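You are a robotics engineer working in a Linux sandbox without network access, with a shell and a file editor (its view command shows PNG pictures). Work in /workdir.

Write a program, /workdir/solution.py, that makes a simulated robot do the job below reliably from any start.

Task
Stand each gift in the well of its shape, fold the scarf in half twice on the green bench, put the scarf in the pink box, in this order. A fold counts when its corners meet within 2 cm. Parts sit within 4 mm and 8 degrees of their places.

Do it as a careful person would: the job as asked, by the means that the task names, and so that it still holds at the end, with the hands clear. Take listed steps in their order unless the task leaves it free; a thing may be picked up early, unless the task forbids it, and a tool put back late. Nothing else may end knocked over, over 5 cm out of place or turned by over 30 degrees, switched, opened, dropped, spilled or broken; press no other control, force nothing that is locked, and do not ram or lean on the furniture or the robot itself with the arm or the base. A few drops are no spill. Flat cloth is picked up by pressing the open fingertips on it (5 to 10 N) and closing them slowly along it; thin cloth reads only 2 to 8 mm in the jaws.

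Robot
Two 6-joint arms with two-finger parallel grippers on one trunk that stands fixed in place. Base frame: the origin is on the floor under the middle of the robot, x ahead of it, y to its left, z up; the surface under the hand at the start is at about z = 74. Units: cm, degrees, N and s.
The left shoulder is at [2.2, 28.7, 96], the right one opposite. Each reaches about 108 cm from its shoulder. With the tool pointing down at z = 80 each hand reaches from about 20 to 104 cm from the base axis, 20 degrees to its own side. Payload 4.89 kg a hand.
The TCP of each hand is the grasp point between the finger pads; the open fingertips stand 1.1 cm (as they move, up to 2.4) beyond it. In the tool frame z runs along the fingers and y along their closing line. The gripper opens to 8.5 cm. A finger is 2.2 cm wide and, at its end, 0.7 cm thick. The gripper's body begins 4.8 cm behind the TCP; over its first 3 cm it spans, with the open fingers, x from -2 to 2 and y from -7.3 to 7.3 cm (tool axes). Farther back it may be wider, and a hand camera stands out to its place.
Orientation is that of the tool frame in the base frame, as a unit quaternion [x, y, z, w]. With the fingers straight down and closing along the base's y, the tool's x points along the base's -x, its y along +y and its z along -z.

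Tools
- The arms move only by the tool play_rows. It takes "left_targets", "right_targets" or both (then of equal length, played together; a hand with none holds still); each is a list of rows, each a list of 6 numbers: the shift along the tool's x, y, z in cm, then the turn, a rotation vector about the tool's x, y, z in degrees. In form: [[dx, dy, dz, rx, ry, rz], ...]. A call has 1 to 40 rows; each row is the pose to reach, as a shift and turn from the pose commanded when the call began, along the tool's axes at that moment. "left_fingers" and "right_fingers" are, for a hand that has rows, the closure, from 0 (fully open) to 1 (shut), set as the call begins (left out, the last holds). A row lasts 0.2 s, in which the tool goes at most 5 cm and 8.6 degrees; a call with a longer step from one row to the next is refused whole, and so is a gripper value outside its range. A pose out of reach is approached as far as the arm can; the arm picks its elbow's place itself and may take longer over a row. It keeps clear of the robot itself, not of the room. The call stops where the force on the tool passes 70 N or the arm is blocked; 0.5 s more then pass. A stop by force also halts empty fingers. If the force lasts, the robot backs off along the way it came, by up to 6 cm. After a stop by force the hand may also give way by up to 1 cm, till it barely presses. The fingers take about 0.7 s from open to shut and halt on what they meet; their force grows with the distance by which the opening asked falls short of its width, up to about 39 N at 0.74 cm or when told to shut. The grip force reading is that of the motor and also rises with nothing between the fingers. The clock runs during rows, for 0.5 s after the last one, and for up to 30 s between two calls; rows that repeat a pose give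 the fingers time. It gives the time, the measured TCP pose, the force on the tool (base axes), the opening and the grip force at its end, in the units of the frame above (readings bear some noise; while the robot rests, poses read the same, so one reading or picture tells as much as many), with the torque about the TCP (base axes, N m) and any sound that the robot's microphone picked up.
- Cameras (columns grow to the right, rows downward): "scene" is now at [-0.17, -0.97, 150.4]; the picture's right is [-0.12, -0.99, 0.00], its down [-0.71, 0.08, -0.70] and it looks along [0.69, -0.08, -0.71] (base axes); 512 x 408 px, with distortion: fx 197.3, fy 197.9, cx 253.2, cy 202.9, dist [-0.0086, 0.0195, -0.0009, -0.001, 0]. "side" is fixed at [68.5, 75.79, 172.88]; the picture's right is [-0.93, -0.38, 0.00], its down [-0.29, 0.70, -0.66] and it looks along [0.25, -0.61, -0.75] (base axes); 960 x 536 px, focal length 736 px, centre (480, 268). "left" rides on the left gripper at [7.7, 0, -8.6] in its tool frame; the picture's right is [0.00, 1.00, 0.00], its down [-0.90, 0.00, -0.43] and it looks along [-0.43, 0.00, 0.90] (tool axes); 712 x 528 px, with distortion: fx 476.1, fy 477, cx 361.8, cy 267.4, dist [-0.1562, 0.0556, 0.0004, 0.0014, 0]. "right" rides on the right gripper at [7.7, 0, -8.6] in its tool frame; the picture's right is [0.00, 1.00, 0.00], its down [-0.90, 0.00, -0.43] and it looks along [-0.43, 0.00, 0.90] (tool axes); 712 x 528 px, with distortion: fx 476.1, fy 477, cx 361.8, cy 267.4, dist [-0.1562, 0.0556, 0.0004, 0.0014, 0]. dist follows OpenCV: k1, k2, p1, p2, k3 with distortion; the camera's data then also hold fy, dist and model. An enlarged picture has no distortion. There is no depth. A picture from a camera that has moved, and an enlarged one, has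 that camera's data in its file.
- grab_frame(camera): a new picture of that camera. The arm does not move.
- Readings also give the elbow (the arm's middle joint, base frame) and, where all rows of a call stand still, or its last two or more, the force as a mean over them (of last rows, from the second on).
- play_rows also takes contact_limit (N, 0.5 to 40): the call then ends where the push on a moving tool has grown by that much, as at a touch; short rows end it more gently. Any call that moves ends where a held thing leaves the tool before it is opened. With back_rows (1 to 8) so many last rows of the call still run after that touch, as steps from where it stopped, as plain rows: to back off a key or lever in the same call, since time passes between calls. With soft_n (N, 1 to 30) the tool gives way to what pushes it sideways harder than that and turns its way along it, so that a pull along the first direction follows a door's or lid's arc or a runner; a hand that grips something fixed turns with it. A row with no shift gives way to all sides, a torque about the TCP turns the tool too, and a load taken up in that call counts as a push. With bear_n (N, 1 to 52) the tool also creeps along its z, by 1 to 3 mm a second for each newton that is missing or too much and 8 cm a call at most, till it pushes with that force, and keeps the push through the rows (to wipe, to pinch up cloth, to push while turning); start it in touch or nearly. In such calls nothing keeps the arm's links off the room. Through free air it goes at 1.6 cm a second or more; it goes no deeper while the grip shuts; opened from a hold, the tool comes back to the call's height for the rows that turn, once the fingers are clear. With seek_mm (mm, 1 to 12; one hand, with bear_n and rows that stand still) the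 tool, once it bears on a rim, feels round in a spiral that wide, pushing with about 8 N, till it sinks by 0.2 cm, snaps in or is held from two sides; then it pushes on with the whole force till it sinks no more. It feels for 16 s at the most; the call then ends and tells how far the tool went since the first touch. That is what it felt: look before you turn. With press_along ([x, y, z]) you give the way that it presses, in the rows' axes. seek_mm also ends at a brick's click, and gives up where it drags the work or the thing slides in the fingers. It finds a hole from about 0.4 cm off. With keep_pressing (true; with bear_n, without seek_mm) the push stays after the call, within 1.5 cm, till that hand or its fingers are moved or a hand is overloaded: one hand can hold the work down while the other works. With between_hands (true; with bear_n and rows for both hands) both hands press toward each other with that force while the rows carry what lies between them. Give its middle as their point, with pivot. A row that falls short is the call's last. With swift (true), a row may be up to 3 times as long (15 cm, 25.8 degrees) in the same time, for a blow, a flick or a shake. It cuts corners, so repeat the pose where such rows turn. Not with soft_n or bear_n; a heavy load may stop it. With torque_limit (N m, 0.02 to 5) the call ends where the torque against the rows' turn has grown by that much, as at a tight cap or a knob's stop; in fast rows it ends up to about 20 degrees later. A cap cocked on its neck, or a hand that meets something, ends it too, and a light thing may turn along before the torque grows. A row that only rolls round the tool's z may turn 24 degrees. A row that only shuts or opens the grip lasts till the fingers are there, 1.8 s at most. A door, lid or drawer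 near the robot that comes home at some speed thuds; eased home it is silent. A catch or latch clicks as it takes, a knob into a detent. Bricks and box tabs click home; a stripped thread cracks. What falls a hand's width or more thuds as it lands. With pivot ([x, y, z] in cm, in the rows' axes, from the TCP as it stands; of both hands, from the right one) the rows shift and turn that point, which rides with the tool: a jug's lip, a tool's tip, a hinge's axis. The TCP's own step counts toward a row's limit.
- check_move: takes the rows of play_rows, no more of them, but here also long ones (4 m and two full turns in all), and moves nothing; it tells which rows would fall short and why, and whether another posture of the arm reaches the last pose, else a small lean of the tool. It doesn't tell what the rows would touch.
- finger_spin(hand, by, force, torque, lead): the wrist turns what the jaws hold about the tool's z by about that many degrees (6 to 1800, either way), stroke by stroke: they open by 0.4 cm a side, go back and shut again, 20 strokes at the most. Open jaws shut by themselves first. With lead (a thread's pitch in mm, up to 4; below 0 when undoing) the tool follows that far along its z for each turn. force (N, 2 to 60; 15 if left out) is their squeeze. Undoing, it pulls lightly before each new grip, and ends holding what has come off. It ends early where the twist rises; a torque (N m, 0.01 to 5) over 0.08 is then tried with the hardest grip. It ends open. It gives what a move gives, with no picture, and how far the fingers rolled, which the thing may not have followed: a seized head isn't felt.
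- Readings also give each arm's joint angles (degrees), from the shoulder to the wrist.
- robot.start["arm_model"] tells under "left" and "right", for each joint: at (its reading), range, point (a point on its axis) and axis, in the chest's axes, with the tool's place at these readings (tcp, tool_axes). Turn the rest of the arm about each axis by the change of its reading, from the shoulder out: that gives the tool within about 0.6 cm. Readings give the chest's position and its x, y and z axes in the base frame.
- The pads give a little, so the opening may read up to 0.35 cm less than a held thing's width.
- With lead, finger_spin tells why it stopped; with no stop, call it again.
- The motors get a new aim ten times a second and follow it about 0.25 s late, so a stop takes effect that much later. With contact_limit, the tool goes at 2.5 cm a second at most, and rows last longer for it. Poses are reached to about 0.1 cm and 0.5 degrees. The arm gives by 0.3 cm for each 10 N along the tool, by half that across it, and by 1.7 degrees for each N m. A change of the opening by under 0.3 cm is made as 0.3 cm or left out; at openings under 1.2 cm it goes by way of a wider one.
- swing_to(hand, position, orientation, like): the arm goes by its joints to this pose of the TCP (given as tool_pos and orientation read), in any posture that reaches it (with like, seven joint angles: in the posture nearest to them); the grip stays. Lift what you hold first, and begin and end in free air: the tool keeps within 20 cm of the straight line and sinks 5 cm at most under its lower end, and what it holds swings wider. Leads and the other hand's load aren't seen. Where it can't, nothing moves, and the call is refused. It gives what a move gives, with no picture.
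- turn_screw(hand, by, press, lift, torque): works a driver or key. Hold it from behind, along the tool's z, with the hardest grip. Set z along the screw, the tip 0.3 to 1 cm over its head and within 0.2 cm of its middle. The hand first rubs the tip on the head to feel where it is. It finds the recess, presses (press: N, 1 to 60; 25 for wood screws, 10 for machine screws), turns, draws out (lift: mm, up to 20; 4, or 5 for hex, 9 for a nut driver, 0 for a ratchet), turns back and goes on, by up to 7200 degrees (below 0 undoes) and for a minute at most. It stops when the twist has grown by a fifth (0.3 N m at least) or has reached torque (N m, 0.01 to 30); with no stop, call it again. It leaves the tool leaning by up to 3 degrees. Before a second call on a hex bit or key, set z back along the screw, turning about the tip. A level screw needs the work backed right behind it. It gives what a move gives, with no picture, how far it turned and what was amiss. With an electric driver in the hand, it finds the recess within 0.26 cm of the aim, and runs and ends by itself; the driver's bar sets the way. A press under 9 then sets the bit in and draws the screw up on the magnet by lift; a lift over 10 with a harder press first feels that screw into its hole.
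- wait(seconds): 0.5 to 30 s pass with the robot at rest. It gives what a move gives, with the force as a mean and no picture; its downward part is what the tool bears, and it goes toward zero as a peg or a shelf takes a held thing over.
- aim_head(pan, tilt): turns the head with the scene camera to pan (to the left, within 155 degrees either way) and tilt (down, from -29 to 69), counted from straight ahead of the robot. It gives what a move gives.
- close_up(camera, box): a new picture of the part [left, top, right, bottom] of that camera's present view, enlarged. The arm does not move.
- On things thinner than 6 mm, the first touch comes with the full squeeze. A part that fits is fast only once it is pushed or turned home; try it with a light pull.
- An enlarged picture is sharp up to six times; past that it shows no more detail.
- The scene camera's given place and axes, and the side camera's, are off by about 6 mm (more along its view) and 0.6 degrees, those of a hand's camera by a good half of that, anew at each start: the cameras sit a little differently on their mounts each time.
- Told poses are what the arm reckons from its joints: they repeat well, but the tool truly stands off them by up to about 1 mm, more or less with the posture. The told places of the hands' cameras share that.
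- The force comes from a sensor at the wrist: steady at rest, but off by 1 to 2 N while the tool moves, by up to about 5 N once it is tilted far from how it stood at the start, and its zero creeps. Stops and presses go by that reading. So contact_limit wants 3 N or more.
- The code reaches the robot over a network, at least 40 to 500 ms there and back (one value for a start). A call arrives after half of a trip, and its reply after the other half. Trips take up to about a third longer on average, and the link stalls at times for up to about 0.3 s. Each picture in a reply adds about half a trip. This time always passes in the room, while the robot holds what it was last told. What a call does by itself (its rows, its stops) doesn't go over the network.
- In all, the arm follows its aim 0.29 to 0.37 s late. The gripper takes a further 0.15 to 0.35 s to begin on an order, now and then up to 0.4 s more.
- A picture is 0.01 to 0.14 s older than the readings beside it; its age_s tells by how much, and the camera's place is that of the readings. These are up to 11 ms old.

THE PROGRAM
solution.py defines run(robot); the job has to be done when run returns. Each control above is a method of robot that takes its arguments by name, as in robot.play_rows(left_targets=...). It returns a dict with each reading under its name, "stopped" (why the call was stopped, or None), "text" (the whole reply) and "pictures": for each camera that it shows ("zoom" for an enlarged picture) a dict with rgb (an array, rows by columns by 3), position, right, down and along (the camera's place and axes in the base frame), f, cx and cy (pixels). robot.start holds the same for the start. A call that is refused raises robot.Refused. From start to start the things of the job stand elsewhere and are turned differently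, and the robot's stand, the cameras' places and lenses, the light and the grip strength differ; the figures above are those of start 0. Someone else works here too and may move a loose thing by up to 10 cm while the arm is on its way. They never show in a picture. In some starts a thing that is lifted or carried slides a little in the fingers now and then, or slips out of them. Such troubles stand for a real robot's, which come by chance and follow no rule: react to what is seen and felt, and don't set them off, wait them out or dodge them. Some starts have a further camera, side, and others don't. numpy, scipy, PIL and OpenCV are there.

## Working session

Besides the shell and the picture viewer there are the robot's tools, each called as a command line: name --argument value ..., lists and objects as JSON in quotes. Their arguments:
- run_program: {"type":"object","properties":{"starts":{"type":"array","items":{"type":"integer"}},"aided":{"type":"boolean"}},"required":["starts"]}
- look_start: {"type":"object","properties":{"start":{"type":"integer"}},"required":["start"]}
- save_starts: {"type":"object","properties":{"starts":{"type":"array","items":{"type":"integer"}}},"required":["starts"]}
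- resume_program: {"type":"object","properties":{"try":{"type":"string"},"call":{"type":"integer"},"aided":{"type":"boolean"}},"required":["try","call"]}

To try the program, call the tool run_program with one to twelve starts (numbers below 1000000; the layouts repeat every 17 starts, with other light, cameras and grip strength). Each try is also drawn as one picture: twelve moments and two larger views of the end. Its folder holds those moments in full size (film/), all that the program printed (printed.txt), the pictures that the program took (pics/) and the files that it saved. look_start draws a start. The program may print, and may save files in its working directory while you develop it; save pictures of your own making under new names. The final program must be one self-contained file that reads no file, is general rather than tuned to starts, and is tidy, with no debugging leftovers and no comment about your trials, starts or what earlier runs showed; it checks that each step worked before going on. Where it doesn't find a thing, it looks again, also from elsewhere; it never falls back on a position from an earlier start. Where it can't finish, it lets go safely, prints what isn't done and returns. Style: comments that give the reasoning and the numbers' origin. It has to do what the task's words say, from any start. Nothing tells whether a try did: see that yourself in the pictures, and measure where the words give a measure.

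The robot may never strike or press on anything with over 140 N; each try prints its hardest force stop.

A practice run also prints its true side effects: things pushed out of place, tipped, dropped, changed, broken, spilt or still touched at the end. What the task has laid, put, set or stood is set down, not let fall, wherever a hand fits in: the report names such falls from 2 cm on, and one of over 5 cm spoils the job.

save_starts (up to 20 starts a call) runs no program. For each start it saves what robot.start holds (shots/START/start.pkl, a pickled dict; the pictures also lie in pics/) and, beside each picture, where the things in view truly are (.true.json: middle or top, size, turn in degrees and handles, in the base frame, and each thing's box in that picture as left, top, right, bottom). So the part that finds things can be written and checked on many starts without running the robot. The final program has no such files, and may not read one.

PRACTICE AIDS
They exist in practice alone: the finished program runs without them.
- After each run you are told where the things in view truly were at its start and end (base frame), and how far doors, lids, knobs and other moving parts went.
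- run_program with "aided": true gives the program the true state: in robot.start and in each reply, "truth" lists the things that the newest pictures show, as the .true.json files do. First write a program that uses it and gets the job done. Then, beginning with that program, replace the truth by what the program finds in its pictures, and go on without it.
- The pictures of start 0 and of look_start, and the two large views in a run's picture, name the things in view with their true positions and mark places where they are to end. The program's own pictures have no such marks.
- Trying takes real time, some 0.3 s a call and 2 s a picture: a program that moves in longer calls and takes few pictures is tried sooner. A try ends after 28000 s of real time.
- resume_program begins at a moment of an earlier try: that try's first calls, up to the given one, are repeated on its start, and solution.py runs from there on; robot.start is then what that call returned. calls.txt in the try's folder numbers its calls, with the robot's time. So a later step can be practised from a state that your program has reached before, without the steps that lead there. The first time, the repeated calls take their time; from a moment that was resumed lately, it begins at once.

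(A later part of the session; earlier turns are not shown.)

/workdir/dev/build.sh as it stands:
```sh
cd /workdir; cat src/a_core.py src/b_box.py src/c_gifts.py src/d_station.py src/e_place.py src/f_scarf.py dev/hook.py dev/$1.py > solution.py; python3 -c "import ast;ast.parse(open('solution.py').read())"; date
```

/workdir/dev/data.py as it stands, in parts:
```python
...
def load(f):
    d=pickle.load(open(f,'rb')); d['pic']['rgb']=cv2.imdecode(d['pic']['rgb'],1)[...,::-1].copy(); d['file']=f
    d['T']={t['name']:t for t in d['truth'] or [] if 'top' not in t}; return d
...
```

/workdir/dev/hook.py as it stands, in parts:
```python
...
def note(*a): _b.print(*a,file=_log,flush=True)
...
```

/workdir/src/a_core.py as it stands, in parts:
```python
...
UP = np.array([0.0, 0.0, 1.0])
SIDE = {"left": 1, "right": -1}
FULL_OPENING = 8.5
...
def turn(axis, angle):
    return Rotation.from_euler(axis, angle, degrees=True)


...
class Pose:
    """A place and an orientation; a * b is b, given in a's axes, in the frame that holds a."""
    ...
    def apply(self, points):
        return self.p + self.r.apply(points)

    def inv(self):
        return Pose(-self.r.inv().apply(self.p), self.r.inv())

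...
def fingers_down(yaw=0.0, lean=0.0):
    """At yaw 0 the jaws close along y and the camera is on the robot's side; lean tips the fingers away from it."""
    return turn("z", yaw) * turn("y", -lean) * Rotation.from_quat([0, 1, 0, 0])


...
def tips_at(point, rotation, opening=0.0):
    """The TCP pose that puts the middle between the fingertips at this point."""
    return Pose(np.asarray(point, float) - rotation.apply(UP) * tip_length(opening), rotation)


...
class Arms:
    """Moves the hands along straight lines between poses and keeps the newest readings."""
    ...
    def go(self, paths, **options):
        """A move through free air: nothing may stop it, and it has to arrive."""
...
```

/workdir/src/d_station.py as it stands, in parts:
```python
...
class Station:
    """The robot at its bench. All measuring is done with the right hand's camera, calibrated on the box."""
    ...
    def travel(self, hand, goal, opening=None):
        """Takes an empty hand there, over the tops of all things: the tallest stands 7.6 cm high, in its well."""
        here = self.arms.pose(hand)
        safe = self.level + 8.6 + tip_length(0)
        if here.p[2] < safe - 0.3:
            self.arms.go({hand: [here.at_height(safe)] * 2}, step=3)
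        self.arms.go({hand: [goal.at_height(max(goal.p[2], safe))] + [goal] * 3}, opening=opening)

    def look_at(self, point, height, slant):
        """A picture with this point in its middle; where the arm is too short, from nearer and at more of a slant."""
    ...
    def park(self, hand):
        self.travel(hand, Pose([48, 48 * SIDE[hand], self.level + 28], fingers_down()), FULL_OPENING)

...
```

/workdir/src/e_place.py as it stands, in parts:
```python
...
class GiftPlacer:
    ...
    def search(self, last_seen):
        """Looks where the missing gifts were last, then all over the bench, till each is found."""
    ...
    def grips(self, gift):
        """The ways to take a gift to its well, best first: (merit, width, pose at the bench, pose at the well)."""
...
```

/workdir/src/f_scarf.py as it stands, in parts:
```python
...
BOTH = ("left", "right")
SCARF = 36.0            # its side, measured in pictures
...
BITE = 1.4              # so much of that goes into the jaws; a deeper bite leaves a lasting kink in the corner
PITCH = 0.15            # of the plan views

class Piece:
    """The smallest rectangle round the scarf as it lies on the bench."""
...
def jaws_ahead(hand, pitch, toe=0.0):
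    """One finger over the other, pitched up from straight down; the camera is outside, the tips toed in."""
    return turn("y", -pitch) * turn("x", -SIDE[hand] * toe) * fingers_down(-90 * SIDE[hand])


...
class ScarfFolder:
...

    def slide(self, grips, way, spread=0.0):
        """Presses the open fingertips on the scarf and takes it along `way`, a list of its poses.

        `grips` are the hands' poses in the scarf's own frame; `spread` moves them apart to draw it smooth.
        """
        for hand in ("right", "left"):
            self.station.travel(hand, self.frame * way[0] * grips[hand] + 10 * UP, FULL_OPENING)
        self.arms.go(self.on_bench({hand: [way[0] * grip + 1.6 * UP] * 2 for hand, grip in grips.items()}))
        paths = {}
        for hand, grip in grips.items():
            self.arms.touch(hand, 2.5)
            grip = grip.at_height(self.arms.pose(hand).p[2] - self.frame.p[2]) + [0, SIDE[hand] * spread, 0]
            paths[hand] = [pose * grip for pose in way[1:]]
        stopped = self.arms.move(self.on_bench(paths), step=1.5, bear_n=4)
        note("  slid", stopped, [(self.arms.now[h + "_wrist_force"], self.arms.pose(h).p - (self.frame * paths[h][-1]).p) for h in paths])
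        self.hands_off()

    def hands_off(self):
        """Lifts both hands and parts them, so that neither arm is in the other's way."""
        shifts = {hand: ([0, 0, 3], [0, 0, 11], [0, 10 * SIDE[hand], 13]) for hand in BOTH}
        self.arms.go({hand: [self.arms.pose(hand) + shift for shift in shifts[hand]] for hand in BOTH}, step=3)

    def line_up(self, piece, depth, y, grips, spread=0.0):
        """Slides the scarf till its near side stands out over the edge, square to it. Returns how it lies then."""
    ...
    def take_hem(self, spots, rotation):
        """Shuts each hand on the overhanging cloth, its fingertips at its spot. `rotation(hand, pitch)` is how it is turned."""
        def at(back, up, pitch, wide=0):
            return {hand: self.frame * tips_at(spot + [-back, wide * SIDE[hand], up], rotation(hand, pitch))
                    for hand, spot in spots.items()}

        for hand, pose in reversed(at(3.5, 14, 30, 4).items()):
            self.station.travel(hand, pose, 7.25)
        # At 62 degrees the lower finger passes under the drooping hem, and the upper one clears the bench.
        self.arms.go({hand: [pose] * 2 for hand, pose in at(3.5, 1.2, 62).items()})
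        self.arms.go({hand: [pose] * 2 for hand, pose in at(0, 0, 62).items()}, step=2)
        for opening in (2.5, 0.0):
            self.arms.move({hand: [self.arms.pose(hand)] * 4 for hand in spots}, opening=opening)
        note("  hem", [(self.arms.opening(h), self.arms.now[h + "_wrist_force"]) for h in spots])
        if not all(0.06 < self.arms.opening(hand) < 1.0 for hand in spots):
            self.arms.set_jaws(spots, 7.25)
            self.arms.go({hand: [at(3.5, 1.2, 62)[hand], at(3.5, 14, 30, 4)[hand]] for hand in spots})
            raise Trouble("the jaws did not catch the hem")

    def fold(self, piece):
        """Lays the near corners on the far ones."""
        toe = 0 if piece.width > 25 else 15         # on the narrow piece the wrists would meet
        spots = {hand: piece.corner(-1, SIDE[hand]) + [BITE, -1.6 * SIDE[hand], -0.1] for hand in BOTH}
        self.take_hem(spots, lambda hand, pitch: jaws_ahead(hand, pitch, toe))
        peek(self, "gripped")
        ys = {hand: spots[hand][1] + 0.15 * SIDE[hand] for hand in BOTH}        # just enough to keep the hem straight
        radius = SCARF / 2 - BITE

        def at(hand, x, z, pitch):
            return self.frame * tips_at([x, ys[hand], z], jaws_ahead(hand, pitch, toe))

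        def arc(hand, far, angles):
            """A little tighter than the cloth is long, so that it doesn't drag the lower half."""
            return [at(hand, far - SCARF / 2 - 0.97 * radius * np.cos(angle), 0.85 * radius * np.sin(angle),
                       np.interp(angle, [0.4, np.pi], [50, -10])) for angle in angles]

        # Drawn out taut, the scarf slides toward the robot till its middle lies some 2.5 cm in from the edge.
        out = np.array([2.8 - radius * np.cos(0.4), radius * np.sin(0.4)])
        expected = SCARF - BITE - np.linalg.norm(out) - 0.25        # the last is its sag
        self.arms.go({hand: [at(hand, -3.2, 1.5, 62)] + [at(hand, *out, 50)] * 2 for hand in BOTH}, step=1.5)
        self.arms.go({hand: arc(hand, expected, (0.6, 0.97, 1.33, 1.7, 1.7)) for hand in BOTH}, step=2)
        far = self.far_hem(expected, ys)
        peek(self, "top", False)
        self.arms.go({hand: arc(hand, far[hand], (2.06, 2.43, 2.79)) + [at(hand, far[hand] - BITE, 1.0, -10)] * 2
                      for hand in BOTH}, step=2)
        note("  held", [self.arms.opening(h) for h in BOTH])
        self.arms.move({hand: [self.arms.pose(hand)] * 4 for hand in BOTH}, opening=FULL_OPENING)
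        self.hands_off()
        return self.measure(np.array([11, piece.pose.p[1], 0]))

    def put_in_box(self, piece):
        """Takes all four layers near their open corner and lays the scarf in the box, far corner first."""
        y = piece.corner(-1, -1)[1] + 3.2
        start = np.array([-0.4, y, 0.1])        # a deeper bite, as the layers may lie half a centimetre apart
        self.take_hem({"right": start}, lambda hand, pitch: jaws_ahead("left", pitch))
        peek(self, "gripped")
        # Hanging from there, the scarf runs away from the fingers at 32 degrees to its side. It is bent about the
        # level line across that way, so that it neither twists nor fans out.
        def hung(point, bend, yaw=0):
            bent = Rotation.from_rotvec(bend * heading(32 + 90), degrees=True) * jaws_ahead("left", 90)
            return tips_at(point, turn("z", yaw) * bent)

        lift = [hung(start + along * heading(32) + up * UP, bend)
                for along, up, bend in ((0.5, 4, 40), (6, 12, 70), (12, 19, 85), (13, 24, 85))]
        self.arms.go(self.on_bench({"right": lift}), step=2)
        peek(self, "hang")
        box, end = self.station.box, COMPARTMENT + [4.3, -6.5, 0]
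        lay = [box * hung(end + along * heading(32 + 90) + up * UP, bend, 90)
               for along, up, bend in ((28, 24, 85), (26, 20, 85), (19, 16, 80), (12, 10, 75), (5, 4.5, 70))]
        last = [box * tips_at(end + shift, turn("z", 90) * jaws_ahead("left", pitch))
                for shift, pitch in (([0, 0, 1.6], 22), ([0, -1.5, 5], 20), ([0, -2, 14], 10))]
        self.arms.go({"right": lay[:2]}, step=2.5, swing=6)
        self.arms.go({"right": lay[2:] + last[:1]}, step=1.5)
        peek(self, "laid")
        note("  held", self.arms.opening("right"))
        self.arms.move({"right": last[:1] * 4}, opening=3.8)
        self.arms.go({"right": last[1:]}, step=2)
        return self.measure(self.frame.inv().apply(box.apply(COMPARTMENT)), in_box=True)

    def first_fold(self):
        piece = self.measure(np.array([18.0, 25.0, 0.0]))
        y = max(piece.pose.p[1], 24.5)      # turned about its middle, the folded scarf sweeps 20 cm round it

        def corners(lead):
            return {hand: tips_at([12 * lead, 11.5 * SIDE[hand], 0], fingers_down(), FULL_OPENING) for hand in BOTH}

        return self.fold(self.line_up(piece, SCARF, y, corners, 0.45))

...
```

View /workdir/v/a.png

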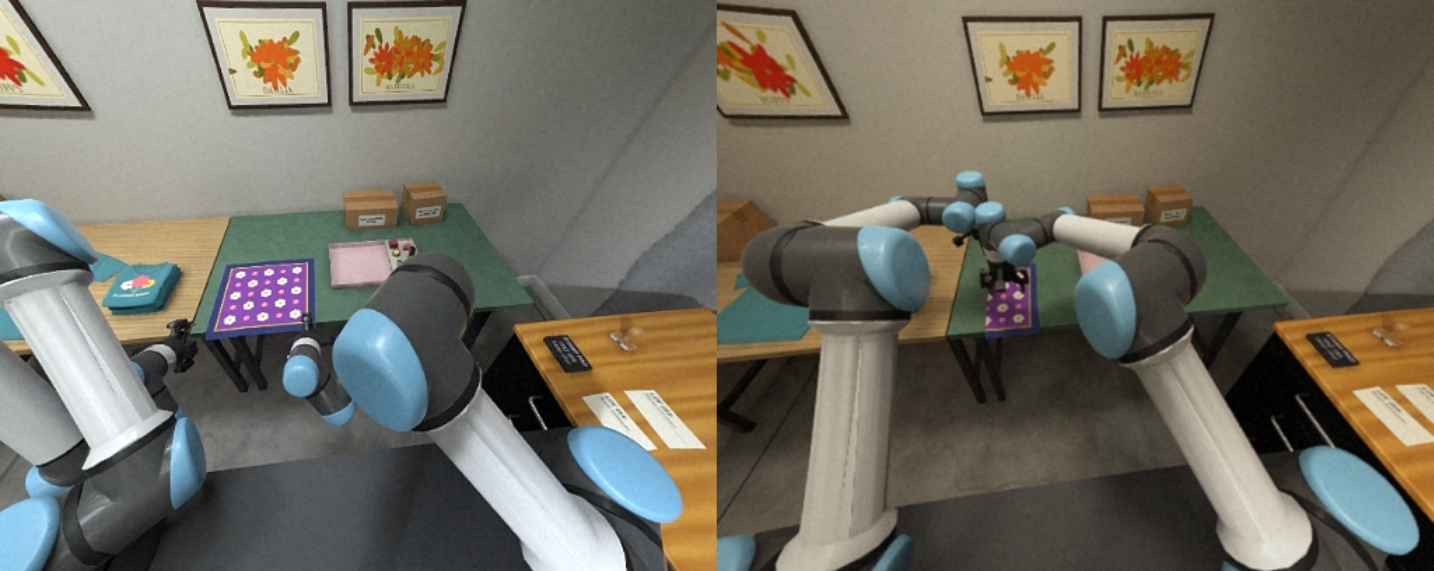

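```bash
cd /workdir && python3 - <<'EOF'
import json,glob
seen={}
for d in sorted(glob.glob('shots/*')):
    s=int(d.split('/')[-1]); 
    if s%17 in seen: continue
    T={}
    for f in glob.glob(d+'/pics/*.true.json'):
        for t in json.load(open(f)) if isinstance(json.load(open(f)),list) else json.load(open(f)).get('things',[]):
            T[t['name']+('T' if 'top' in t else '')]=t
    b=T.get('pink boxT'); sc=T.get('scarf')
    seen[s%17]=(b and b['top'], sc and sc['centre'], sc and sc.get('own_corners'))
for k in sorted(seen):
    b,c,o=seen[k]; 
    import numpy as np
    print(k,b,c, None if not o else round(np.degrees(np.arctan2(o[2][1]-o[1][1],o[2][0]-o[1][0]))), None if not (b and c) else (round(c[0]-b[0]+26.35,1),round(c[1]-b[1]-12.35,1)))
EOF
```

```text
0 [84.0, -12.5, 74.4] [84.3, 24.1, 74.1] 1 (26.6, 24.2)
1 [84.0, -12.5, 74.4] [78.0, 26.6, 74.1] 8 (20.4, 26.8)
2 [84.0, -32.5, 74.4] [82.0, 6.3, 74.1] 8 (24.4, 26.4)
3 [89.0, -27.5, 74.4] [91.5, 10.9, 74.1] 6 (28.9, 26.0)
4 [84.0, -22.5, 74.4] [84.4, 13.3, 74.1] 4 (26.8, 23.4)
5 [84.0, -12.5, 74.4] [77.8, 24.3, 74.1] 7 (20.1, 24.4)
6 [89.0, -17.5, 74.4] [90.9, 19.1, 74.1] 2 (28.3, 24.2)
7 [84.0, -17.5, 74.4] [85.1, 19.9, 74.1] 2 (27.4, 25.0)
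8 [84.0, -32.5, 74.4] [84.9, 6.7, 74.1] 9 (27.3, 26.9)
9 [84.0, -22.5, 74.4] [85.7, 11.8, 74.1] 8 (28.1, 21.9)
10 [84.0, -17.5, 74.4] [85.4, 20.4, 74.1] 8 (27.8, 25.5)
11 [84.0, -12.5, 74.4] [80.5, 26.1, 74.1] 5 (22.9, 26.2)
12 [84.0, -12.5, 74.4] [88.9, 22.8, 74.1] 4 (31.3, 22.9)
13 [84.0, -27.5, 74.4] [86.5, 9.7, 74.1] 5 (28.9, 24.9)
14 [84.0, -27.5, 74.4] [87.9, 9.3, 74.1] -3 (30.3, 24.4)
15 [84.0, -32.5, 74.4] [81.3, 4.7, 74.1] 14 (23.6, 24.9)
16 [84.0, -32.5, 74.4] [81.2, 4.4, 74.1] -2 (23.6, 24.5)
```

```bash
cd /workdir && python3 - <<'EOF'
s=open('src/f_scarf.py').read()
s=s.replace('''    def slide(self, grips, way, spread=0.0):''','''    def close_in(self, goals, opening):
        """Brings the hands to these poses, each from its own side, so that the arms keep clear of each other."""
        for hand in sorted(goals, reverse=True):        # the right hand first: it is still over the scarf, looking
            self.station.travel(hand, goals[hand] + [0, 10 * SIDE[hand], 0], opening)
        self.arms.go({hand: [goal] for hand, goal in goals.items()})

    def slide(self, grips, way, spread=0.0):''')
s=s.replace('''        for hand in ("right", "left"):
            self.station.travel(hand, self.frame * way[0] * grips[hand] + 10 * UP, FULL_OPENING)
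''','''        self.close_in({hand: self.frame * way[0] * grip + 10 * UP for hand, grip in grips.items()}, FULL_OPENING)
''')
s=s.replace('''        def at(back, up, pitch, wide=0):
            return {hand: self.frame * tips_at(spot + [-back, wide * SIDE[hand], up], rotation(hand, pitch))
                    for hand, spot in spots.items()}

        for hand, pose in reversed(at(3.5, 14, 30, 4).items()):
            self.station.travel(hand, pose, 7.25)
''','''        def at(back, up, pitch):
            return {hand: self.frame * tips_at(spot + [-back, 0, up], rotation(hand, pitch)) for hand, spot in spots.items()}

        self.close_in(at(3.5, 14, 30), 7.25)
''').replace("at(3.5, 14, 30, 4)[hand]","at(3.5, 14, 30)[hand]")
open('src/f_scarf.py','w').write(s)
EOF
cat > dev/g7.py <<'EOF'
def run(robot):
    A=Arms(robot)
    home={h:Pose([48,48*SIDE[h],102],fingers_down()) for h in BOTH}
    A.go({h:[p]*3 for h,p in home.items()})
    def check(tag,rows):
        t={h+'_targets':A.rows(h,[r[h] for r in rows]) for h in BOTH}
        try: x=robot.check_move(**t)['text']
        except robot.Refused as e: x='REFUSED '+str(e)
        x=' | '.join(l for l in x.split('\n') if 'every row' not in l)
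        note(tag,x[:420] or 'ok')
    for edge,y in ((57.5,26.8),(57.5,24.5),(57.5,14.5),(57.5,4.5),(62.65,19.5),(62.65,11)):
      for half,toes in ((16.3,((0,0),(15,0),(25,0),(35,0))),(7.4,((15,15),(25,5),(30,10)))):
        for toe in toes:
            toe=dict(zip(BOTH,toe))
            def at(x,z,pitch,w=0): return {h:tips_at([edge+x,y+SIDE[h]*(half+w),74+z],jaws_ahead(h,pitch,toe[h])) for h in BOTH}
            r=16.6
            rows=[at(-4.7,14,30,10),at(-4.7,14,30),at(-4.7,1.1,62),at(-1.2,-.1,62),at(-3.2,1.5,62),at(-12.5,6.5,50)]
            rows+=[at(2.3-.97*r*np.cos(a),.85*r*np.sin(a),np.interp(a,[.4,np.pi],[50,-10])) for a in (.6,.97,1.33,1.7,2.06,2.43,2.79)]+[at(19.4,1,-10),at(19.4,12,-10),at(19.4,14,-10,10)]
            check((edge,y,half,list(toe.values())),rows)
EOF
sh dev/build.sh g7
```

```text
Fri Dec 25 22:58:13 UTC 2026
```

run_program --starts '[0]' --aided true

```text
start 0: the program ran to its end; ended at 17 s after 43 calls; force stops 0; side effects: none; picture: runs/029_start0/film.png
truly, at the start (base frame, cm): ring box middle [64.5, -3.8, 75.5], turned -91.0 degrees; scent bottle middle [64.9, -12.4, 76.2], turned -100.0 degrees; pill box middle [63.1, 3.1, 75.2], turned -67.0 degrees; lipstick case middle [59.0, -5.2, 77.2], turned -105.0 degrees; scarf ring middle [64.1, -19.3, 75.2], turned -83.0 degrees; brooch box middle [61.7, -44.4, 75.4], turned 164.0 degrees; locket box middle [78.8, -44.8, 75.3], turned -104.0 degrees; scarf middle [84.3, 24.1, 74.1], its own corners [[65.8, 41.1, 74.0], [66.8, 5.9, 74.0], [102.8, 6.8, 74.0], [101.8, 42.3, 74.0]], 100% lying open; green bench top [92.7, -12.5, 74.0], turned -90.0 degrees; pink box top [84.0, -12.5, 74.4], turned -90.0 degrees; pink box middle [84.0, -18.5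, 75.5], turned -90.0 degrees
truly, at the end (base frame, cm): ring box middle [64.5, -3.8, 75.5], turned -91.0 degrees; scent bottle middle [64.9, -12.4, 76.2], turned -100.0 degrees; pill box middle [63.1, 3.1, 75.2], turned -67.0 degrees; lipstick case middle [59.0, -5.2, 77.2], turned -105.0 degrees; scarf ring middle [64.1, -19.3, 75.2], turned -83.0 degrees; brooch box middle [61.7, -44.4, 75.4], turned 164.0 degrees; locket box middle [78.8, -44.8, 75.3], turned -104.0 degrees; scarf middle [84.3, 24.1, 74.1], its own corners [[65.8, 41.1, 74.0], [66.8, 5.9, 74.0], [102.8, 6.8, 74.0], [101.8, 42.3, 74.0]], 100% lying open; green bench top [92.7, -12.5, 74.0], turned -90.0 degrees; pink box top [84.0, -12.5, 74.4], turned -90.0 degrees; ink pad lid middle [35.0, -66.3, 79.4], turned to -0.0 degrees (shut 0.0, open 175.0); ink pad middle [35.0, -66.4, 78.6], turned 180.0 degrees; folded teal t-shirt middle [78.6, 67.9, 79.2], turned -91.0 degrees; folded teal t-shirt middle [79.4, 67.3, 77.1], turned -89.0 degrees; rubber stamp middle [37.0, -85.0, 81.9], turned -170.0 degrees
truly, parts that move: ink pad lid turns from 0 (shut) to 175 (open) degrees: -0 at the start, -0 to -0 on the way, -0 at the end
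```

```bash
cd /workdir && cat runs/029_start0/log.txt | cut -c1-330
```

```text
(57.5, 26.8, 16.3, [0, 0]) left hand would fall short: row 3, 4, 5, 6, 7, 8 (row 3: the arm would meet the robot's body; short by 4.3 cm and 10.0 degrees; another posture of the arm reaches the last pose) | right hand would fall short: row 15 (row 15: joint 3 at its end (1 is at the shoulder); short by 6.1 cm and 0.0 degrees; an
(57.5, 26.8, 16.3, [15, 0]) left hand would fall short: row 3, 4, 5, 6, 7, 8 (row 3: the arm would meet the robot's body; short by 3.8 cm and 9.0 degrees; another posture of the arm reaches the last pose) | right hand would fall short: row 15 (row 15: joint 3 at its end (1 is at the shoulder); short by 6.1 cm and 0.0 degrees; an
(57.5, 26.8, 16.3, [25, 0]) left hand would fall short: row 3, 4, 5, 6, 7, 8 (row 3: the arm would meet the robot's body; short by 1.8 cm and 4.0 degrees; another posture of the arm reaches the last pose) | right hand would fall short: row 15 (row 15: joint 3 at its end (1 is at the shoulder); short by 6.1 cm and 0.0 degrees; an
(57.5, 26.8, 16.3, [35, 0]) left hand would fall short: row 4, 6 (row 4: the arm would meet the robot's body; short by 2.6 cm and 0.0 degrees; another posture of the arm reaches the last pose) | right hand would fall short: row 15 (row 15: joint 3 at its end (1 is at the shoulder); short by 6.1 cm and 0.0 degrees; another postur
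(57.5, 26.8, 7.4, [15, 15]) left hand would fall short: row 3, 4, 5, 6, 7, 8 (row 3: the arm would meet the robot's body; short by 4.3 cm and 10.0 degrees; another posture of the arm reaches the last pose) | right hand would fall short: row 14, 15 (row 14: joint 3 at its end (1 is at the shoulder); short by 0.5 cm and 1.0 degree
(57.5, 26.8, 7.4, [25, 5]) left hand would fall short: row 3, 4, 5, 6, 7, 8 (row 3: the arm would meet the robot's body; short by 3.5 cm and 9.0 degrees; another posture of the arm reaches the last pose) | right hand would fall short: row 14, 15, 16 (row 14: joint 3 at its end (1 is at the shoulder); short by 3.7 cm and 6.0 degr
(57.5, 26.8, 7.4, [30, 10]) left hand would fall short: row 3, 4, 5, 6, 7, 8 (row 3: the arm would meet the robot's body; short by 2.9 cm and 7.0 degrees; another posture of the arm reaches the last pose) | right hand would fall short: row 14, 15, 16 (row 14: joint 3 at its end (1 is at the shoulder); short by 2.0 cm and 4.0 deg
(57.5, 24.5, 16.3, [0, 0]) left hand would fall short: row 3, 4, 5, 6, 7, 8 (row 3: the arm would meet the robot's body; short by 4.4 cm and 11.0 degrees; another posture of the arm reaches the last pose)
(57.5, 24.5, 16.3, [15, 0]) left hand would fall short: row 3, 4, 5, 6, 7, 8 (row 3: the arm would meet the robot's body; short by 4.0 cm and 10.0 degrees; another posture of the arm reaches the last pose)
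(57.5, 24.5, 16.3, [25, 0]) left hand would fall short: row 3, 4, 5, 6, 7 (row 3: the arm would meet the robot's body; short by 2.6 cm and 6.0 degrees; another posture of the arm reaches the last pose)
(57.5, 24.5, 16.3, [35, 0]) left hand would fall short: row 3, 4, 5, 6 (row 3: the arm would meet the robot's body; short by 0.6 cm and 1.0 degrees; another posture of the arm reaches the last pose)
(57.5, 24.5, 7.4, [15, 15]) left hand would fall short: row 3, 4, 5, 6, 7, 8 (row 3: the arm would meet the robot's body; short by 4.2 cm and 10.0 degrees; another posture of the arm reaches the last pose) | right hand would fall short: row 15 (row 15: joint 3 at its end (1 is at the shoulder); short by 1.3 cm and 0.0 degrees; a
(57.5, 24.5, 7.4, [25, 5]) left hand would fall short: row 3, 4, 5, 6, 7, 8 (row 3: the arm would meet the robot's body; short by 3.7 cm and 9.0 degrees; another posture of the arm reaches the last pose) | right hand would fall short: row 14, 15, 16 (row 14: joint 3 at its end (1 is at the shoulder); short by 2.2 cm and 4.0 degr
(57.5, 24.5, 7.4, [30, 10]) left hand would fall short: row 3, 4, 5, 6, 7, 8 (row 3: the arm would meet the robot's body; short by 3.1 cm and 8.0 degrees; another posture of the arm reaches the last pose) | right hand would fall short: row 14, 15 (row 14: joint 3 at its end (1 is at the shoulder); short by 0.6 cm and 1.0 degrees
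(57.5, 14.5, 16.3, [0, 0]) left hand would fall short: row 3, 6, 7, 8 (row 3: joint 4 at its end (1 is at the shoulder); short by 0.7 cm and 2.0 degrees; another posture of the arm reaches the last pose)
(57.5, 14.5, 16.3, [15, 0]) left hand would fall short: row 3, 5, 6, 7, 8 (row 3: the arm would meet the robot's body; short by 3.9 cm and 10.0 degrees; another posture of the arm reaches the last pose)
(57.5, 14.5, 16.3, [25, 0]) left hand would fall short: row 3, 4, 5, 6, 7, 8 (row 3: the arm would meet the robot's body; short by 3.7 cm and 9.0 degrees; another posture of the arm reaches the last pose)
(57.5, 14.5, 16.3, [35, 0]) left hand would fall short: row 3, 4, 5, 6, 7, 8 (row 3: the arm would meet the robot's body; short by 2.9 cm and 7.0 degrees; another posture of the arm reaches the last pose)
(57.5, 14.5, 7.4, [15, 15]) left hand would fall short: row 6, 7 (row 6: the arm would meet the robot's body; short by 5.4 cm and 7.0 degrees; another posture of the arm reaches the last pose)
(57.5, 14.5, 7.4, [25, 5]) left hand would fall short: row 6, 7, 8 (row 6: the arm would meet the robot's body; short by 7.2 cm and 9.0 degrees; another posture of the arm reaches the last pose)
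(57.5, 14.5, 7.4, [30, 10]) left hand would fall short: row 6, 7 (row 6: the arm would meet the robot's body; short by 7.7 cm and 10.0 degrees; another posture of the arm reaches the last pose)
(57.5, 4.5, 16.3, [0, 0]) ok
(57.5, 4.5, 16.3, [15, 0]) left hand would fall short: row 6 (row 6: the arm would meet the robot's body; short by 4.2 cm and 6.0 degrees; another posture of the arm reaches the last pose)
(57.5, 4.5, 16.3, [25, 0]) left hand would fall short: row 6, 7, 8 (row 6: the arm would meet the robot's body; short by 6.3 cm and 8.0 degrees; another posture of the arm reaches the last pose)
(57.5, 4.5, 16.3, [35, 0]) left hand would fall short: row 6, 7 (row 6: the arm would meet the robot's body; short by 7.2 cm and 9.0 degrees; another posture of the arm reaches the last pose)
(57.5, 4.5, 7.4, [15, 15]) ok
(57.5, 4.5, 7.4, [25, 5]) ok
(57.5, 4.5, 7.4, [30, 10]) ok
(62.65, 19.5, 16.3, [0, 0]) left hand would fall short: row 6 (row 6: the arm would meet the robot's body; short by 2.8 cm and 3.0 degrees; another posture of the arm reaches the last pose) | right hand would fall short: row 15, 16 (row 15: joint 3 at its end (1 is at the shoulder); short by 9.8 cm and 0.0 degrees; another postu
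(62.65, 19.5, 16.3, [15, 0]) left hand would fall short: row 6 (row 6: the arm would meet the robot's body; short by 4.1 cm and 6.0 degrees; another posture of the arm reaches the last pose) | right hand would fall short: row 15, 16 (row 15: joint 3 at its end (1 is at the shoulder); short by 9.8 cm and 0.0 degrees; another post
(62.65, 19.5, 16.3, [25, 0]) left hand would fall short: row 6 (row 6: the arm would meet the robot's body; short by 1.0 cm and 1.0 degrees; another posture of the arm reaches the last pose) | right hand would fall short: row 15, 16 (row 15: joint 3 at its end (1 is at the shoulder); short by 9.8 cm and 0.0 degrees; another post
(62.65, 19.5, 16.3, [35, 0]) right hand would fall short: row 15, 16 (row 15: joint 3 at its end (1 is at the shoulder); short by 9.8 cm and 0.0 degrees; another posture of the arm reaches the last pose)
(62.65, 19.5, 7.4, [15, 15]) right hand would fall short: row 14, 15, 16 (row 14: joint 3 at its end (1 is at the shoulder); short by 0.8 cm and 1.0 degrees; another posture of the arm reaches the last pose)
(62.65, 19.5, 7.4, [25, 5]) left hand would fall short: row 6 (row 6: the arm would meet the robot's body; short by 1.6 cm and 2.0 degrees; another posture of the arm reaches the last pose) | right hand would fall short: row 14, 15, 16 (row 14: joint 3 at its end (1 is at the shoulder); short by 3.4 cm and 6.0 degrees; no clear 
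(62.65, 19.5, 7.4, [30, 10]) left hand would fall short: row 6 (row 6: the arm would meet the robot's body; short by 0.6 cm and 1.0 degrees; another posture of the arm reaches the last pose) | right hand would fall short: row 14, 15, 16 (row 14: joint 3 at its end (1 is at the shoulder); short by 2.1 cm and 4.0 degrees; another 
(62.65, 11, 16.3, [0, 0]) ok
(62.65, 11, 16.3, [15, 0]) ok
(62.65, 11, 16.3, [25, 0]) left hand would fall short: row 6 (row 6: the arm would meet the robot's body; short by 1.7 cm and 2.0 degrees; another posture of the arm reaches the last pose)
(62.65, 11, 16.3, [35, 0]) ok
(62.65, 11, 7.4, [15, 15]) ok
(62.65, 11, 7.4, [25, 5]) right hand would fall short: row 15 (row 15: joint 3 at its end (1 is at the shoulder); short by 2.5 cm and 0.0 degrees; another posture of the arm reaches the last pose)
(62.65, 11, 7.4, [30, 10]) ok
```

```bash
cd /workdir && python3 - <<'EOF'
import pickle,json
s=pickle.load(open('shots/0/start.pkl','rb'))
for h in ('left','right'):
    m=s['arm_model'][h]; print(h)
    if isinstance(m,dict):
        for k,v in m.items():
            if isinstance(v,list) and isinstance(v[0],dict):
                for j in v: print('  ',j)
            else: print(' ',k,v)
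print([k for k in s])
EOF
```

```text
left
  at [16.16, 8.54, 0.0, 96.78, 105.3, 89.98, 16.16]
  range [[-170.0, 170.0], [-95.0, 112.0], [0.0, 0.0], [2.0, 164.0], [-66.0, 273.0], [-170.0, 170.0], [-175.0, 175.0]]
  point [[6.0, 42.0, 0.0], [2.16, 28.75, 0.0], [2.16, 28.75, 0.0], [11.87, 39.57, 42.03], [48.18, 29.05, 31.67], [44.65, 16.85, 31.67], [54.25, 14.06, 21.67]]
  axis [[0.0, 0.0, -1.0], [0.2783, 0.9605, 0.0], [0.0, 0.0, 0.0], [0.2783, 0.9605, 0.0], [-0.2783, -0.9605, 0.0], [0.9605, -0.2783, -0.0003], [0.0004, 0.0003, 1.0]]
  slides [False, False, False, False, False, False, False]
  tcp [54.24, 14.06, 7.47]
  tool_axes [[-1.0, 0.0, 0.0004], [0.0, 1.0, -0.0003], [-0.0004, -0.0003, -1.0]]
right
  at [6.87, 11.04, 0.0, 96.05, 107.11, 89.94, 7.11]
  range [[-170.0, 170.0], [-95.0, 112.0], [0.0, 0.0], [2.0, 164.0], [-66.0, 273.0], [-170.0, 170.0], [-175.0, 175.0]]
  point [[6.0, -42.0, 0.0], [4.35, -28.3, 0.0], [4.35, -28.3, 0.0], [14.0, -40.33, 41.71], [51.2, -35.85, 30.2], [49.68, -23.24, 30.2], [59.61, -22.03, 20.2]]
  axis [[0.0, 0.0, 1.0], [-0.1197, 0.9928, 0.0], [0.0, 0.0, 0.0], [-0.1197, 0.9928, 0.0], [0.1197, -0.9928, 0.0], [-0.9928, -0.1197, -0.0004], [0.0002, 0.0011, -1.0]]
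  slides [False, False, False, False, False, False, False]
  tcp [59.61, -22.01, 5.99]
  tool_axes [[-1.0, 0.0041, -0.0002], [0.0041, 1.0, 0.0011], [0.0002, 0.0011, -1.0]]
['stopped', 'text', 'clock', 'left_tool_pos', 'left_orientation', 'left_wrist_force', 'left_ft_torque', 'left_grip_width', 'left_grasp_force', 'left_joint angles', 'left_elbow', 'right_tool_pos', 'right_orientation', 'right_wrist_force', 'right_ft_torque', 'right_grip_width', 'right_grasp_force', 'right_joint angles', 'right_elbow', 'chest position', 'chest axes', 'head pan, tilt', 'pictures', 'arm_model']
```

```bash
cd /workdir && cat > dev/g7.py <<'EOF'
def run(robot):
    A=Arms(robot)
    home={h:Pose([48,48*SIDE[h],102],fingers_down()) for h in BOTH}
    A.go({h:[p]*3 for h,p in home.items()})
    def ok(h,rows):
        x=robot.check_move(**{h+'_targets':A.rows(h,rows)})['text']
        return 'every row is in reach' in x, x
    def limit(h,f,vals):
        lo,hi=-1,len(vals); why=''
        while hi-lo>1:
            m=(lo+hi)//2; o,x=ok(h,f(vals[m]))
            if o: lo=m
            else: hi=m; why='B' if 'body' in x else 'J'+x.split('joint ')[1][0] if 'joint ' in x else '?'
        return '%3s%-2s'%(vals[lo] if lo>=0 else 'X',why)
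    for name,x,z in (('grip',56.0,73.4),('appr',54,75.5),('pull',45,80.5),('pull2',53,91)):
      for toe in (0,15,30):
        note(name,'toe',toe,*[ '%d:%s'%(y,limit('left',lambda p:[tips_at([54,y,90],jaws_ahead('left',15,toe)),tips_at([x,y,z],jaws_ahead('left',p,toe))],list(range(0,64,2)))) for y in (10,15,20,25,30,35,40)])
    for toe in (0,15,25):
        note('end toe',toe,*[ '%d,%d:%s'%(x,y,limit('right',lambda p:[tips_at([60,y,90],jaws_ahead('right',20,toe)),tips_at([x,y,75],jaws_ahead('right',p,toe)),tips_at([x,y,78],jaws_ahead('right',p,toe))],list(range(20,-44,-2)))) for x,y in ((77.5,6),(77.5,15),(82.6,1),(82.6,10))])
EOF
sh dev/build.sh g7
```

```text
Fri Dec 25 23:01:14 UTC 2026
```

run_program --starts '[2]' --aided true

```text
start 2: the program ran to its end; ended at 171 s after 531 calls; force stops 0; side effects: none; picture: runs/030_start2/film.png
truly, at the start (base frame, cm): ring box middle [65.0, -48.8, 75.5], turned -170.0 degrees; scent bottle middle [80.0, -67.4, 76.2], turned -59.0 degrees; pill box middle [66.0, -25.0, 75.2], turned -168.0 degrees; lipstick case middle [61.2, -33.4, 77.2], turned 146.0 degrees; scarf ring middle [66.1, -18.8, 75.2], turned -141.0 degrees; brooch box middle [64.8, -70.1, 75.4], turned -99.0 degrees; locket box middle [67.5, -59.5, 75.3], turned 179.0 degrees; scarf middle [82.0, 6.3, 74.1], its own corners [[61.7, 21.1, 74.0], [66.6, -13.7, 74.0], [102.3, -8.7, 74.0], [97.3, 26.4, 74.0]], 100% lying open; green bench top [92.7, -32.5, 74.0], turned -90.0 degrees; pink box top [84.0, -32.5, 74.4], turned -90.0 degrees; pink box middle [84.0, -38.5, 75.5], turned -90.0 degrees
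truly, at the end (base frame, cm): ring box middle [65.0, -48.8, 75.5], turned -170.0 degrees; scent bottle middle [80.0, -67.4, 76.2], turned -59.0 degrees; pill box middle [66.0, -25.0, 75.2], turned -168.0 degrees; lipstick case middle [61.2, -33.4, 77.2], turned 146.0 degrees; scarf ring middle [66.1, -18.8, 75.2], turned -141.0 degrees; brooch box middle [64.8, -70.1, 75.4], turned -99.0 degrees; locket box middle [67.5, -59.5, 75.3], turned 179.0 degrees; scarf middle [82.0, 6.3, 74.1], its own corners [[61.7, 21.1, 74.0], [66.6, -13.7, 74.0], [102.3, -8.7, 74.0], [97.3, 26.4, 74.0]], 100% lying open; green bench top [92.7, -32.5, 74.0], turned -90.0 degrees; pink box top [84.0, -32.5, 74.4], turned -90.0 degrees; folded teal t-shirt middle [78.6, 48.0, 79.2], turned -91.0 degrees; folded teal t-shirt middle [79.3, 47.4, 77.1], turned -89.0 degrees; folded teal t-shirt middle [79.2, 47.7, 75.0], turned -89.0 degrees
```

```bash
cd /workdir; cat runs/030_start2/log.txt | cut -c1-330
```

```text
grip toe 0 10: 62   15: 62   20: 62   25: 62   30: 62   35: 62   40: 58B 
grip toe 15 10: 62   15: 62   20: 62   25: 62   30: 62   35: 56B  40: 52B 
grip toe 30 10: 62   15: 62   20: 62   25: 62   30: 62   35: 54B  40: 54B 
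appr toe 0 10: 62   15: 62   20: 62   25: 62   30: 62   35: 58B  40: 52B 
appr toe 15 10: 62   15: 62   20: 62   25: 62   30: 56B  35: 52B  40: 52B 
appr toe 30 10: 62   15: 62   20: 62   25: 62   30: 54B  35: 52B  40: 56B 
pull toe 0 10: 60B  15: 58B  20: 58B  25: 52B  30: 34B  35: 28B  40: 26B 
pull toe 15 10: 58B  15: 58B  20: 48B  25: 32B  30: 28B  35: 26B  40: 28B 
pull toe 30 10: 58B  15: 48B  20: 38B  25: 28B  30: 28B  35: 32B  40: 38B 
pull2 toe 0 10: 62   15: 62   20: 62   25: 62   30: 62   35: 62   40: 62  
pull2 toe 15 10: 62   15: 62   20: 62   25: 62   30: 62   35: 62   40: 58B 
pull2 toe 30 10: 62   15: 62   20: 62   25: 62   30: 62   35: 62   40: 62  
end toe 0 77,6:-14J3 77,15: -2J3 82,1:-10J3 82,10:  0J3
end toe 15 77,6:-24J3 77,15:-14J3 82,1:-18J3 82,10: -8J3
end toe 25 77,6:-32J3 77,15:-22J3 82,1:-24J3 82,10:-16J3
```

```bash
cd /workdir && python3 - <<'EOF'
s=open('src/f_scarf.py').read()
s=s.replace('''        self.close_in(at(3.5, 14, 30), 7.25)
        # At 62 degrees the lower finger passes under the drooping hem, and the upper one clears the bench.
        self.arms.go({hand: [pose] * 2 for hand, pose in at(3.5, 1.2, 62).items()})
        self.arms.go({hand: [pose] * 2 for hand, pose in at(0, 0, 62).items()}, step=2)
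''','''        self.close_in(at(2, 14, 25), 7.25)
        # At 48 degrees the lower finger comes up under the drooping hem; at over 52 the left wrist may meet the trunk.
        self.arms.go({hand: [pose] * 2 for hand, pose in at(1.5, 2.5, 46).items()})
        self.arms.go({hand: [pose] * 2 for hand, pose in at(0, 0, 48).items()}, step=1.5)
''').replace("[at(3.5, 1.2, 62)[hand], at(3.5, 14, 30)[hand]]","[at(1.5, 2.5, 46)[hand], at(2, 14, 25)[hand]]")
s=s.replace("[BITE, -1.6 * SIDE[hand], -0.1]","[BITE, -1.6 * SIDE[hand], -0.4]")
s=s.replace("np.interp(angle, [0.4, np.pi], [50, -10])","np.interp(angle, [0.4, np.pi / 2, np.pi], [18, 18, -5])")
s=s.replace("[at(hand, -3.2, 1.5, 62)] + [at(hand, *out, 50)] * 2","[at(hand, -3.2, 1.2, 40)] + [at(hand, *out, 18)] * 2")
s=s.replace("far[hand] - BITE, 1.0, -10)","far[hand] - BITE, 1.0, -5)")
s=s.replace("shifts = {hand: ([0, 0, 3], [0, 0, 11], [0, 10 * SIDE[hand], 13]) for hand in BOTH}","shifts = {hand: ([0, 0, 3], [-1, 3 * SIDE[hand], 8], [-3, 10 * SIDE[hand], 11]) for hand in BOTH}")
s=s.replace('''        y = max(piece.pose.p[1], 24.5)      # turned about its middle, the folded scarf sweeps 20 cm round it
''','')
s=s.replace("self.line_up(piece, SCARF, y, corners, 0.45)","self.line_up(piece, SCARF, WORK_Y, corners, 0.45)")
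s=s.replace("PITCH = 0.15 ","WORK_Y = 22.5           # turned about its middle, the folded scarf sweeps 20 cm round it and has to clear the box\nPITCH = 0.15 ")
s=s.replace("start = np.array([-0.4, y, 0.1]) ","start = np.array([-0.7, y, -0.2]) ")
open('src/f_scarf.py','w').write(s)
EOF
cat > dev/g7.py <<'EOF'
def run(robot):
    global peek,note
    A=Arms(robot); log=note; peek=lambda *a:None; note=lambda *a:None
    home={h:Pose([48,48*SIDE[h],102],fingers_down()) for h in BOTH}
    A.go({h:[p]*3 for h,p in home.items()})
    class Fake(Arms):
        def __init__(s): s.at=dict(home); s.rows_=[]; s.now={'clock':0,'left_wrist_force':0,'right_wrist_force':0}
        def pose(s,h): return s.at[h]
        def opening(s,h): return .15
        def reaches(s,h,poses): return A.reaches(h,poses)
        def touch(s,h,d): s.at[h]=s.at[h]+-1.6*UP
        def move(s,paths,**k):
            import sys; fr=sys._getframe(1); ch=[]
            while fr and len(ch)<4: ch.append(fr.f_code.co_name); fr=fr.f_back
            for goals in zip(*paths.values()):
                new={**s.at,**dict(zip(paths,goals))}
                if any(np.linalg.norm(new[h].p-s.at[h].p)>.01 or (new[h].r*s.at[h].r.inv()).magnitude()>.01 for h in BOTH): s.rows_.append((new,[c for c in ch if c not in('go','travel')][:2]))
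                s.at=new
        def flush(s,tag):
            rows=s.rows_; s.rows_=[(dict(s.at),'start')]
            t={h+'_targets':A.rows(h,[r[0][h] for r in rows]) for h in BOTH}
            try: x=robot.check_move(**t)['text']
            except robot.Refused as e: x='REFUSED '+str(e)
            for l in x.split('\n'):
                if 'every row' not in l:
                    m=re.search(r'\(row (\d+)',l); h=l.split()[0]; r=m and rows[int(m[1])-1]
                    log('  ',tag,len(rows),l[:170],r and r[1],r and r[0][h].p)
    for bx,wall,sx,sy,yaw in ((84,0,20.4,26.8,8),(84,0,31.3,22.9,4),(84,-10,28.1,21.9,8),(84,-20,23.6,24.9,14),(89,-5,28.3,24.2,2),(89,-15,28.9,26,6)):
        log(bx,wall)
        S=Station(robot); S.arms=Fake(); S.box=Pose([bx,wall-18.35,74]); S.look=lambda:None; robot.n=0
        F=ScarfFolder.__new__(ScarfFolder); F.station=S; F.arms=S.arms; F.frame=Pose([bx-26.35,wall,74])
        def P(x,y,d,w,yaw=0):
            p=Piece.__new__(Piece); p.depth=d; p.width=w; p.pose=Pose([x,y,0],turn('z',yaw)); return p
        Y=WORK_Y
        script=[P(sx,sy,36,36,yaw),P(15.6,Y,36,36),P(11.4,Y,18,36),P(16.6,Y,36,18),P(15.6,Y,36,18),P(11.4,Y,18,18),P(7.6,Y,18,18),P(6.6,Y,18,18),P(26,-12,18,18)]
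        def measure(near,in_box=False):
            S.park('left'); S.look_at(F.frame.apply(near+np.array([5,-5,0])),46,24); S.arms.flush(9-len(script)); return script.pop(0)
        F.measure=measure; F.far_hem=lambda x,ys:{h:x+.7 for h in BOTH}
        F.run()
EOF
sh dev/build.sh g7
```

```text
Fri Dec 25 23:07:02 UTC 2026
```

run_program --starts '[2]' --aided true

```text
start 2: the program ran to its end; ended at 42 s after 121 calls; force stops 0; side effects: none; picture: runs/031_start2/film.png
truly, at the start (base frame, cm): ring box middle [65.0, -48.8, 75.5], turned -170.0 degrees; scent bottle middle [80.0, -67.4, 76.2], turned -59.0 degrees; pill box middle [66.0, -25.0, 75.2], turned -168.0 degrees; lipstick case middle [61.2, -33.4, 77.2], turned 146.0 degrees; scarf ring middle [66.1, -18.8, 75.2], turned -141.0 degrees; brooch box middle [64.8, -70.1, 75.4], turned -99.0 degrees; locket box middle [67.5, -59.5, 75.3], turned 179.0 degrees; scarf middle [82.0, 6.3, 74.1], its own corners [[61.7, 21.1, 74.0], [66.6, -13.7, 74.0], [102.3, -8.7, 74.0], [97.3, 26.4, 74.0]], 100% lying open; green bench top [92.7, -32.5, 74.0], turned -90.0 degrees; pink box top [84.0, -32.5, 74.4], turned -90.0 degrees; pink box middle [84.0, -38.5, 75.5], turned -90.0 degrees
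truly, at the end (base frame, cm): ring box middle [65.0, -48.8, 75.5], turned -170.0 degrees; scent bottle middle [80.0, -67.4, 76.2], turned -59.0 degrees; pill box middle [66.0, -25.0, 75.2], turned -168.0 degrees; lipstick case middle [61.2, -33.4, 77.2], turned 146.0 degrees; scarf ring middle [66.1, -18.8, 75.2], turned -141.0 degrees; brooch box middle [64.8, -70.1, 75.4], turned -99.0 degrees; locket box middle [67.5, -59.5, 75.3], turned 179.0 degrees; scarf middle [82.0, 6.3, 74.1], its own corners [[61.7, 21.1, 74.0], [66.6, -13.7, 74.0], [102.3, -8.7, 74.0], [97.3, 26.4, 74.0]], 100% lying open; green bench top [92.7, -32.5, 74.0], turned -90.0 degrees; pink box top [84.0, -32.5, 74.4], turned -90.0 degrees; folded teal t-shirt middle [78.6, 48.0, 79.2], turned -91.0 degrees; folded teal t-shirt middle [79.3, 47.4, 77.1], turned -89.0 degrees; folded teal t-shirt middle [79.2, 47.7, 75.0], turned -89.0 degrees
```

```bash
cd /workdir; cat runs/031_start2/log.txt | cut -c1-330
```

```text
84 0
   8 18 right hand would fall short: row 8, 9, 10 (row 8: joint 3 at its end (1 is at the shoulder); short by 1.3 cm and 2.0 degrees; another posture of the arm reaches the last  ['put_in_box', 'pack'] [66.29 24.06 94.86]
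84 0
   8 18 right hand would fall short: row 8, 9, 10 (row 8: joint 3 at its end (1 is at the shoulder); short by 1.3 cm and 2.0 degrees; another posture of the arm reaches the last  ['put_in_box', 'pack'] [66.29 24.06 94.86]
84 -10
84 -20
89 -5
   8 18 right hand would fall short: row 8, 9 (row 8: joint 3 at its end (1 is at the shoulder); short by 0.4 cm and 1.0 degrees; another posture of the arm reaches the last pose ['put_in_box', 'pack'] [71.29 19.06 94.86]
89 -15
```

```bash
cd /workdir && sed -i 's/((0.5, 4, 40), (6, 12, 70), (12, 19, 85), (13, 24, 85))/((0.5, 4, 40), (4.5, 12, 70), (7, 19, 85), (7, 24, 85))/' src/f_scarf.py && sh dev/build.sh g3 && cat > dev/show.sh <<'EOF'
cd /workdir; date; for r in runs/$1_*; do echo == $r; sed '/^edge/,$d' $r/log.txt | grep -E "TROUBLE|STOP|SOUND|END|MOVED|found" | grep -v t-shirt | cut -c1-200; sed -n '/^edge/,$p' $r/log.txt | grep -v "t-shirt\|^edge" | sed 's/np.float64//g; s/array//g' | cut -c1-200; done
EOF
```

```text
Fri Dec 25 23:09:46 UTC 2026
```

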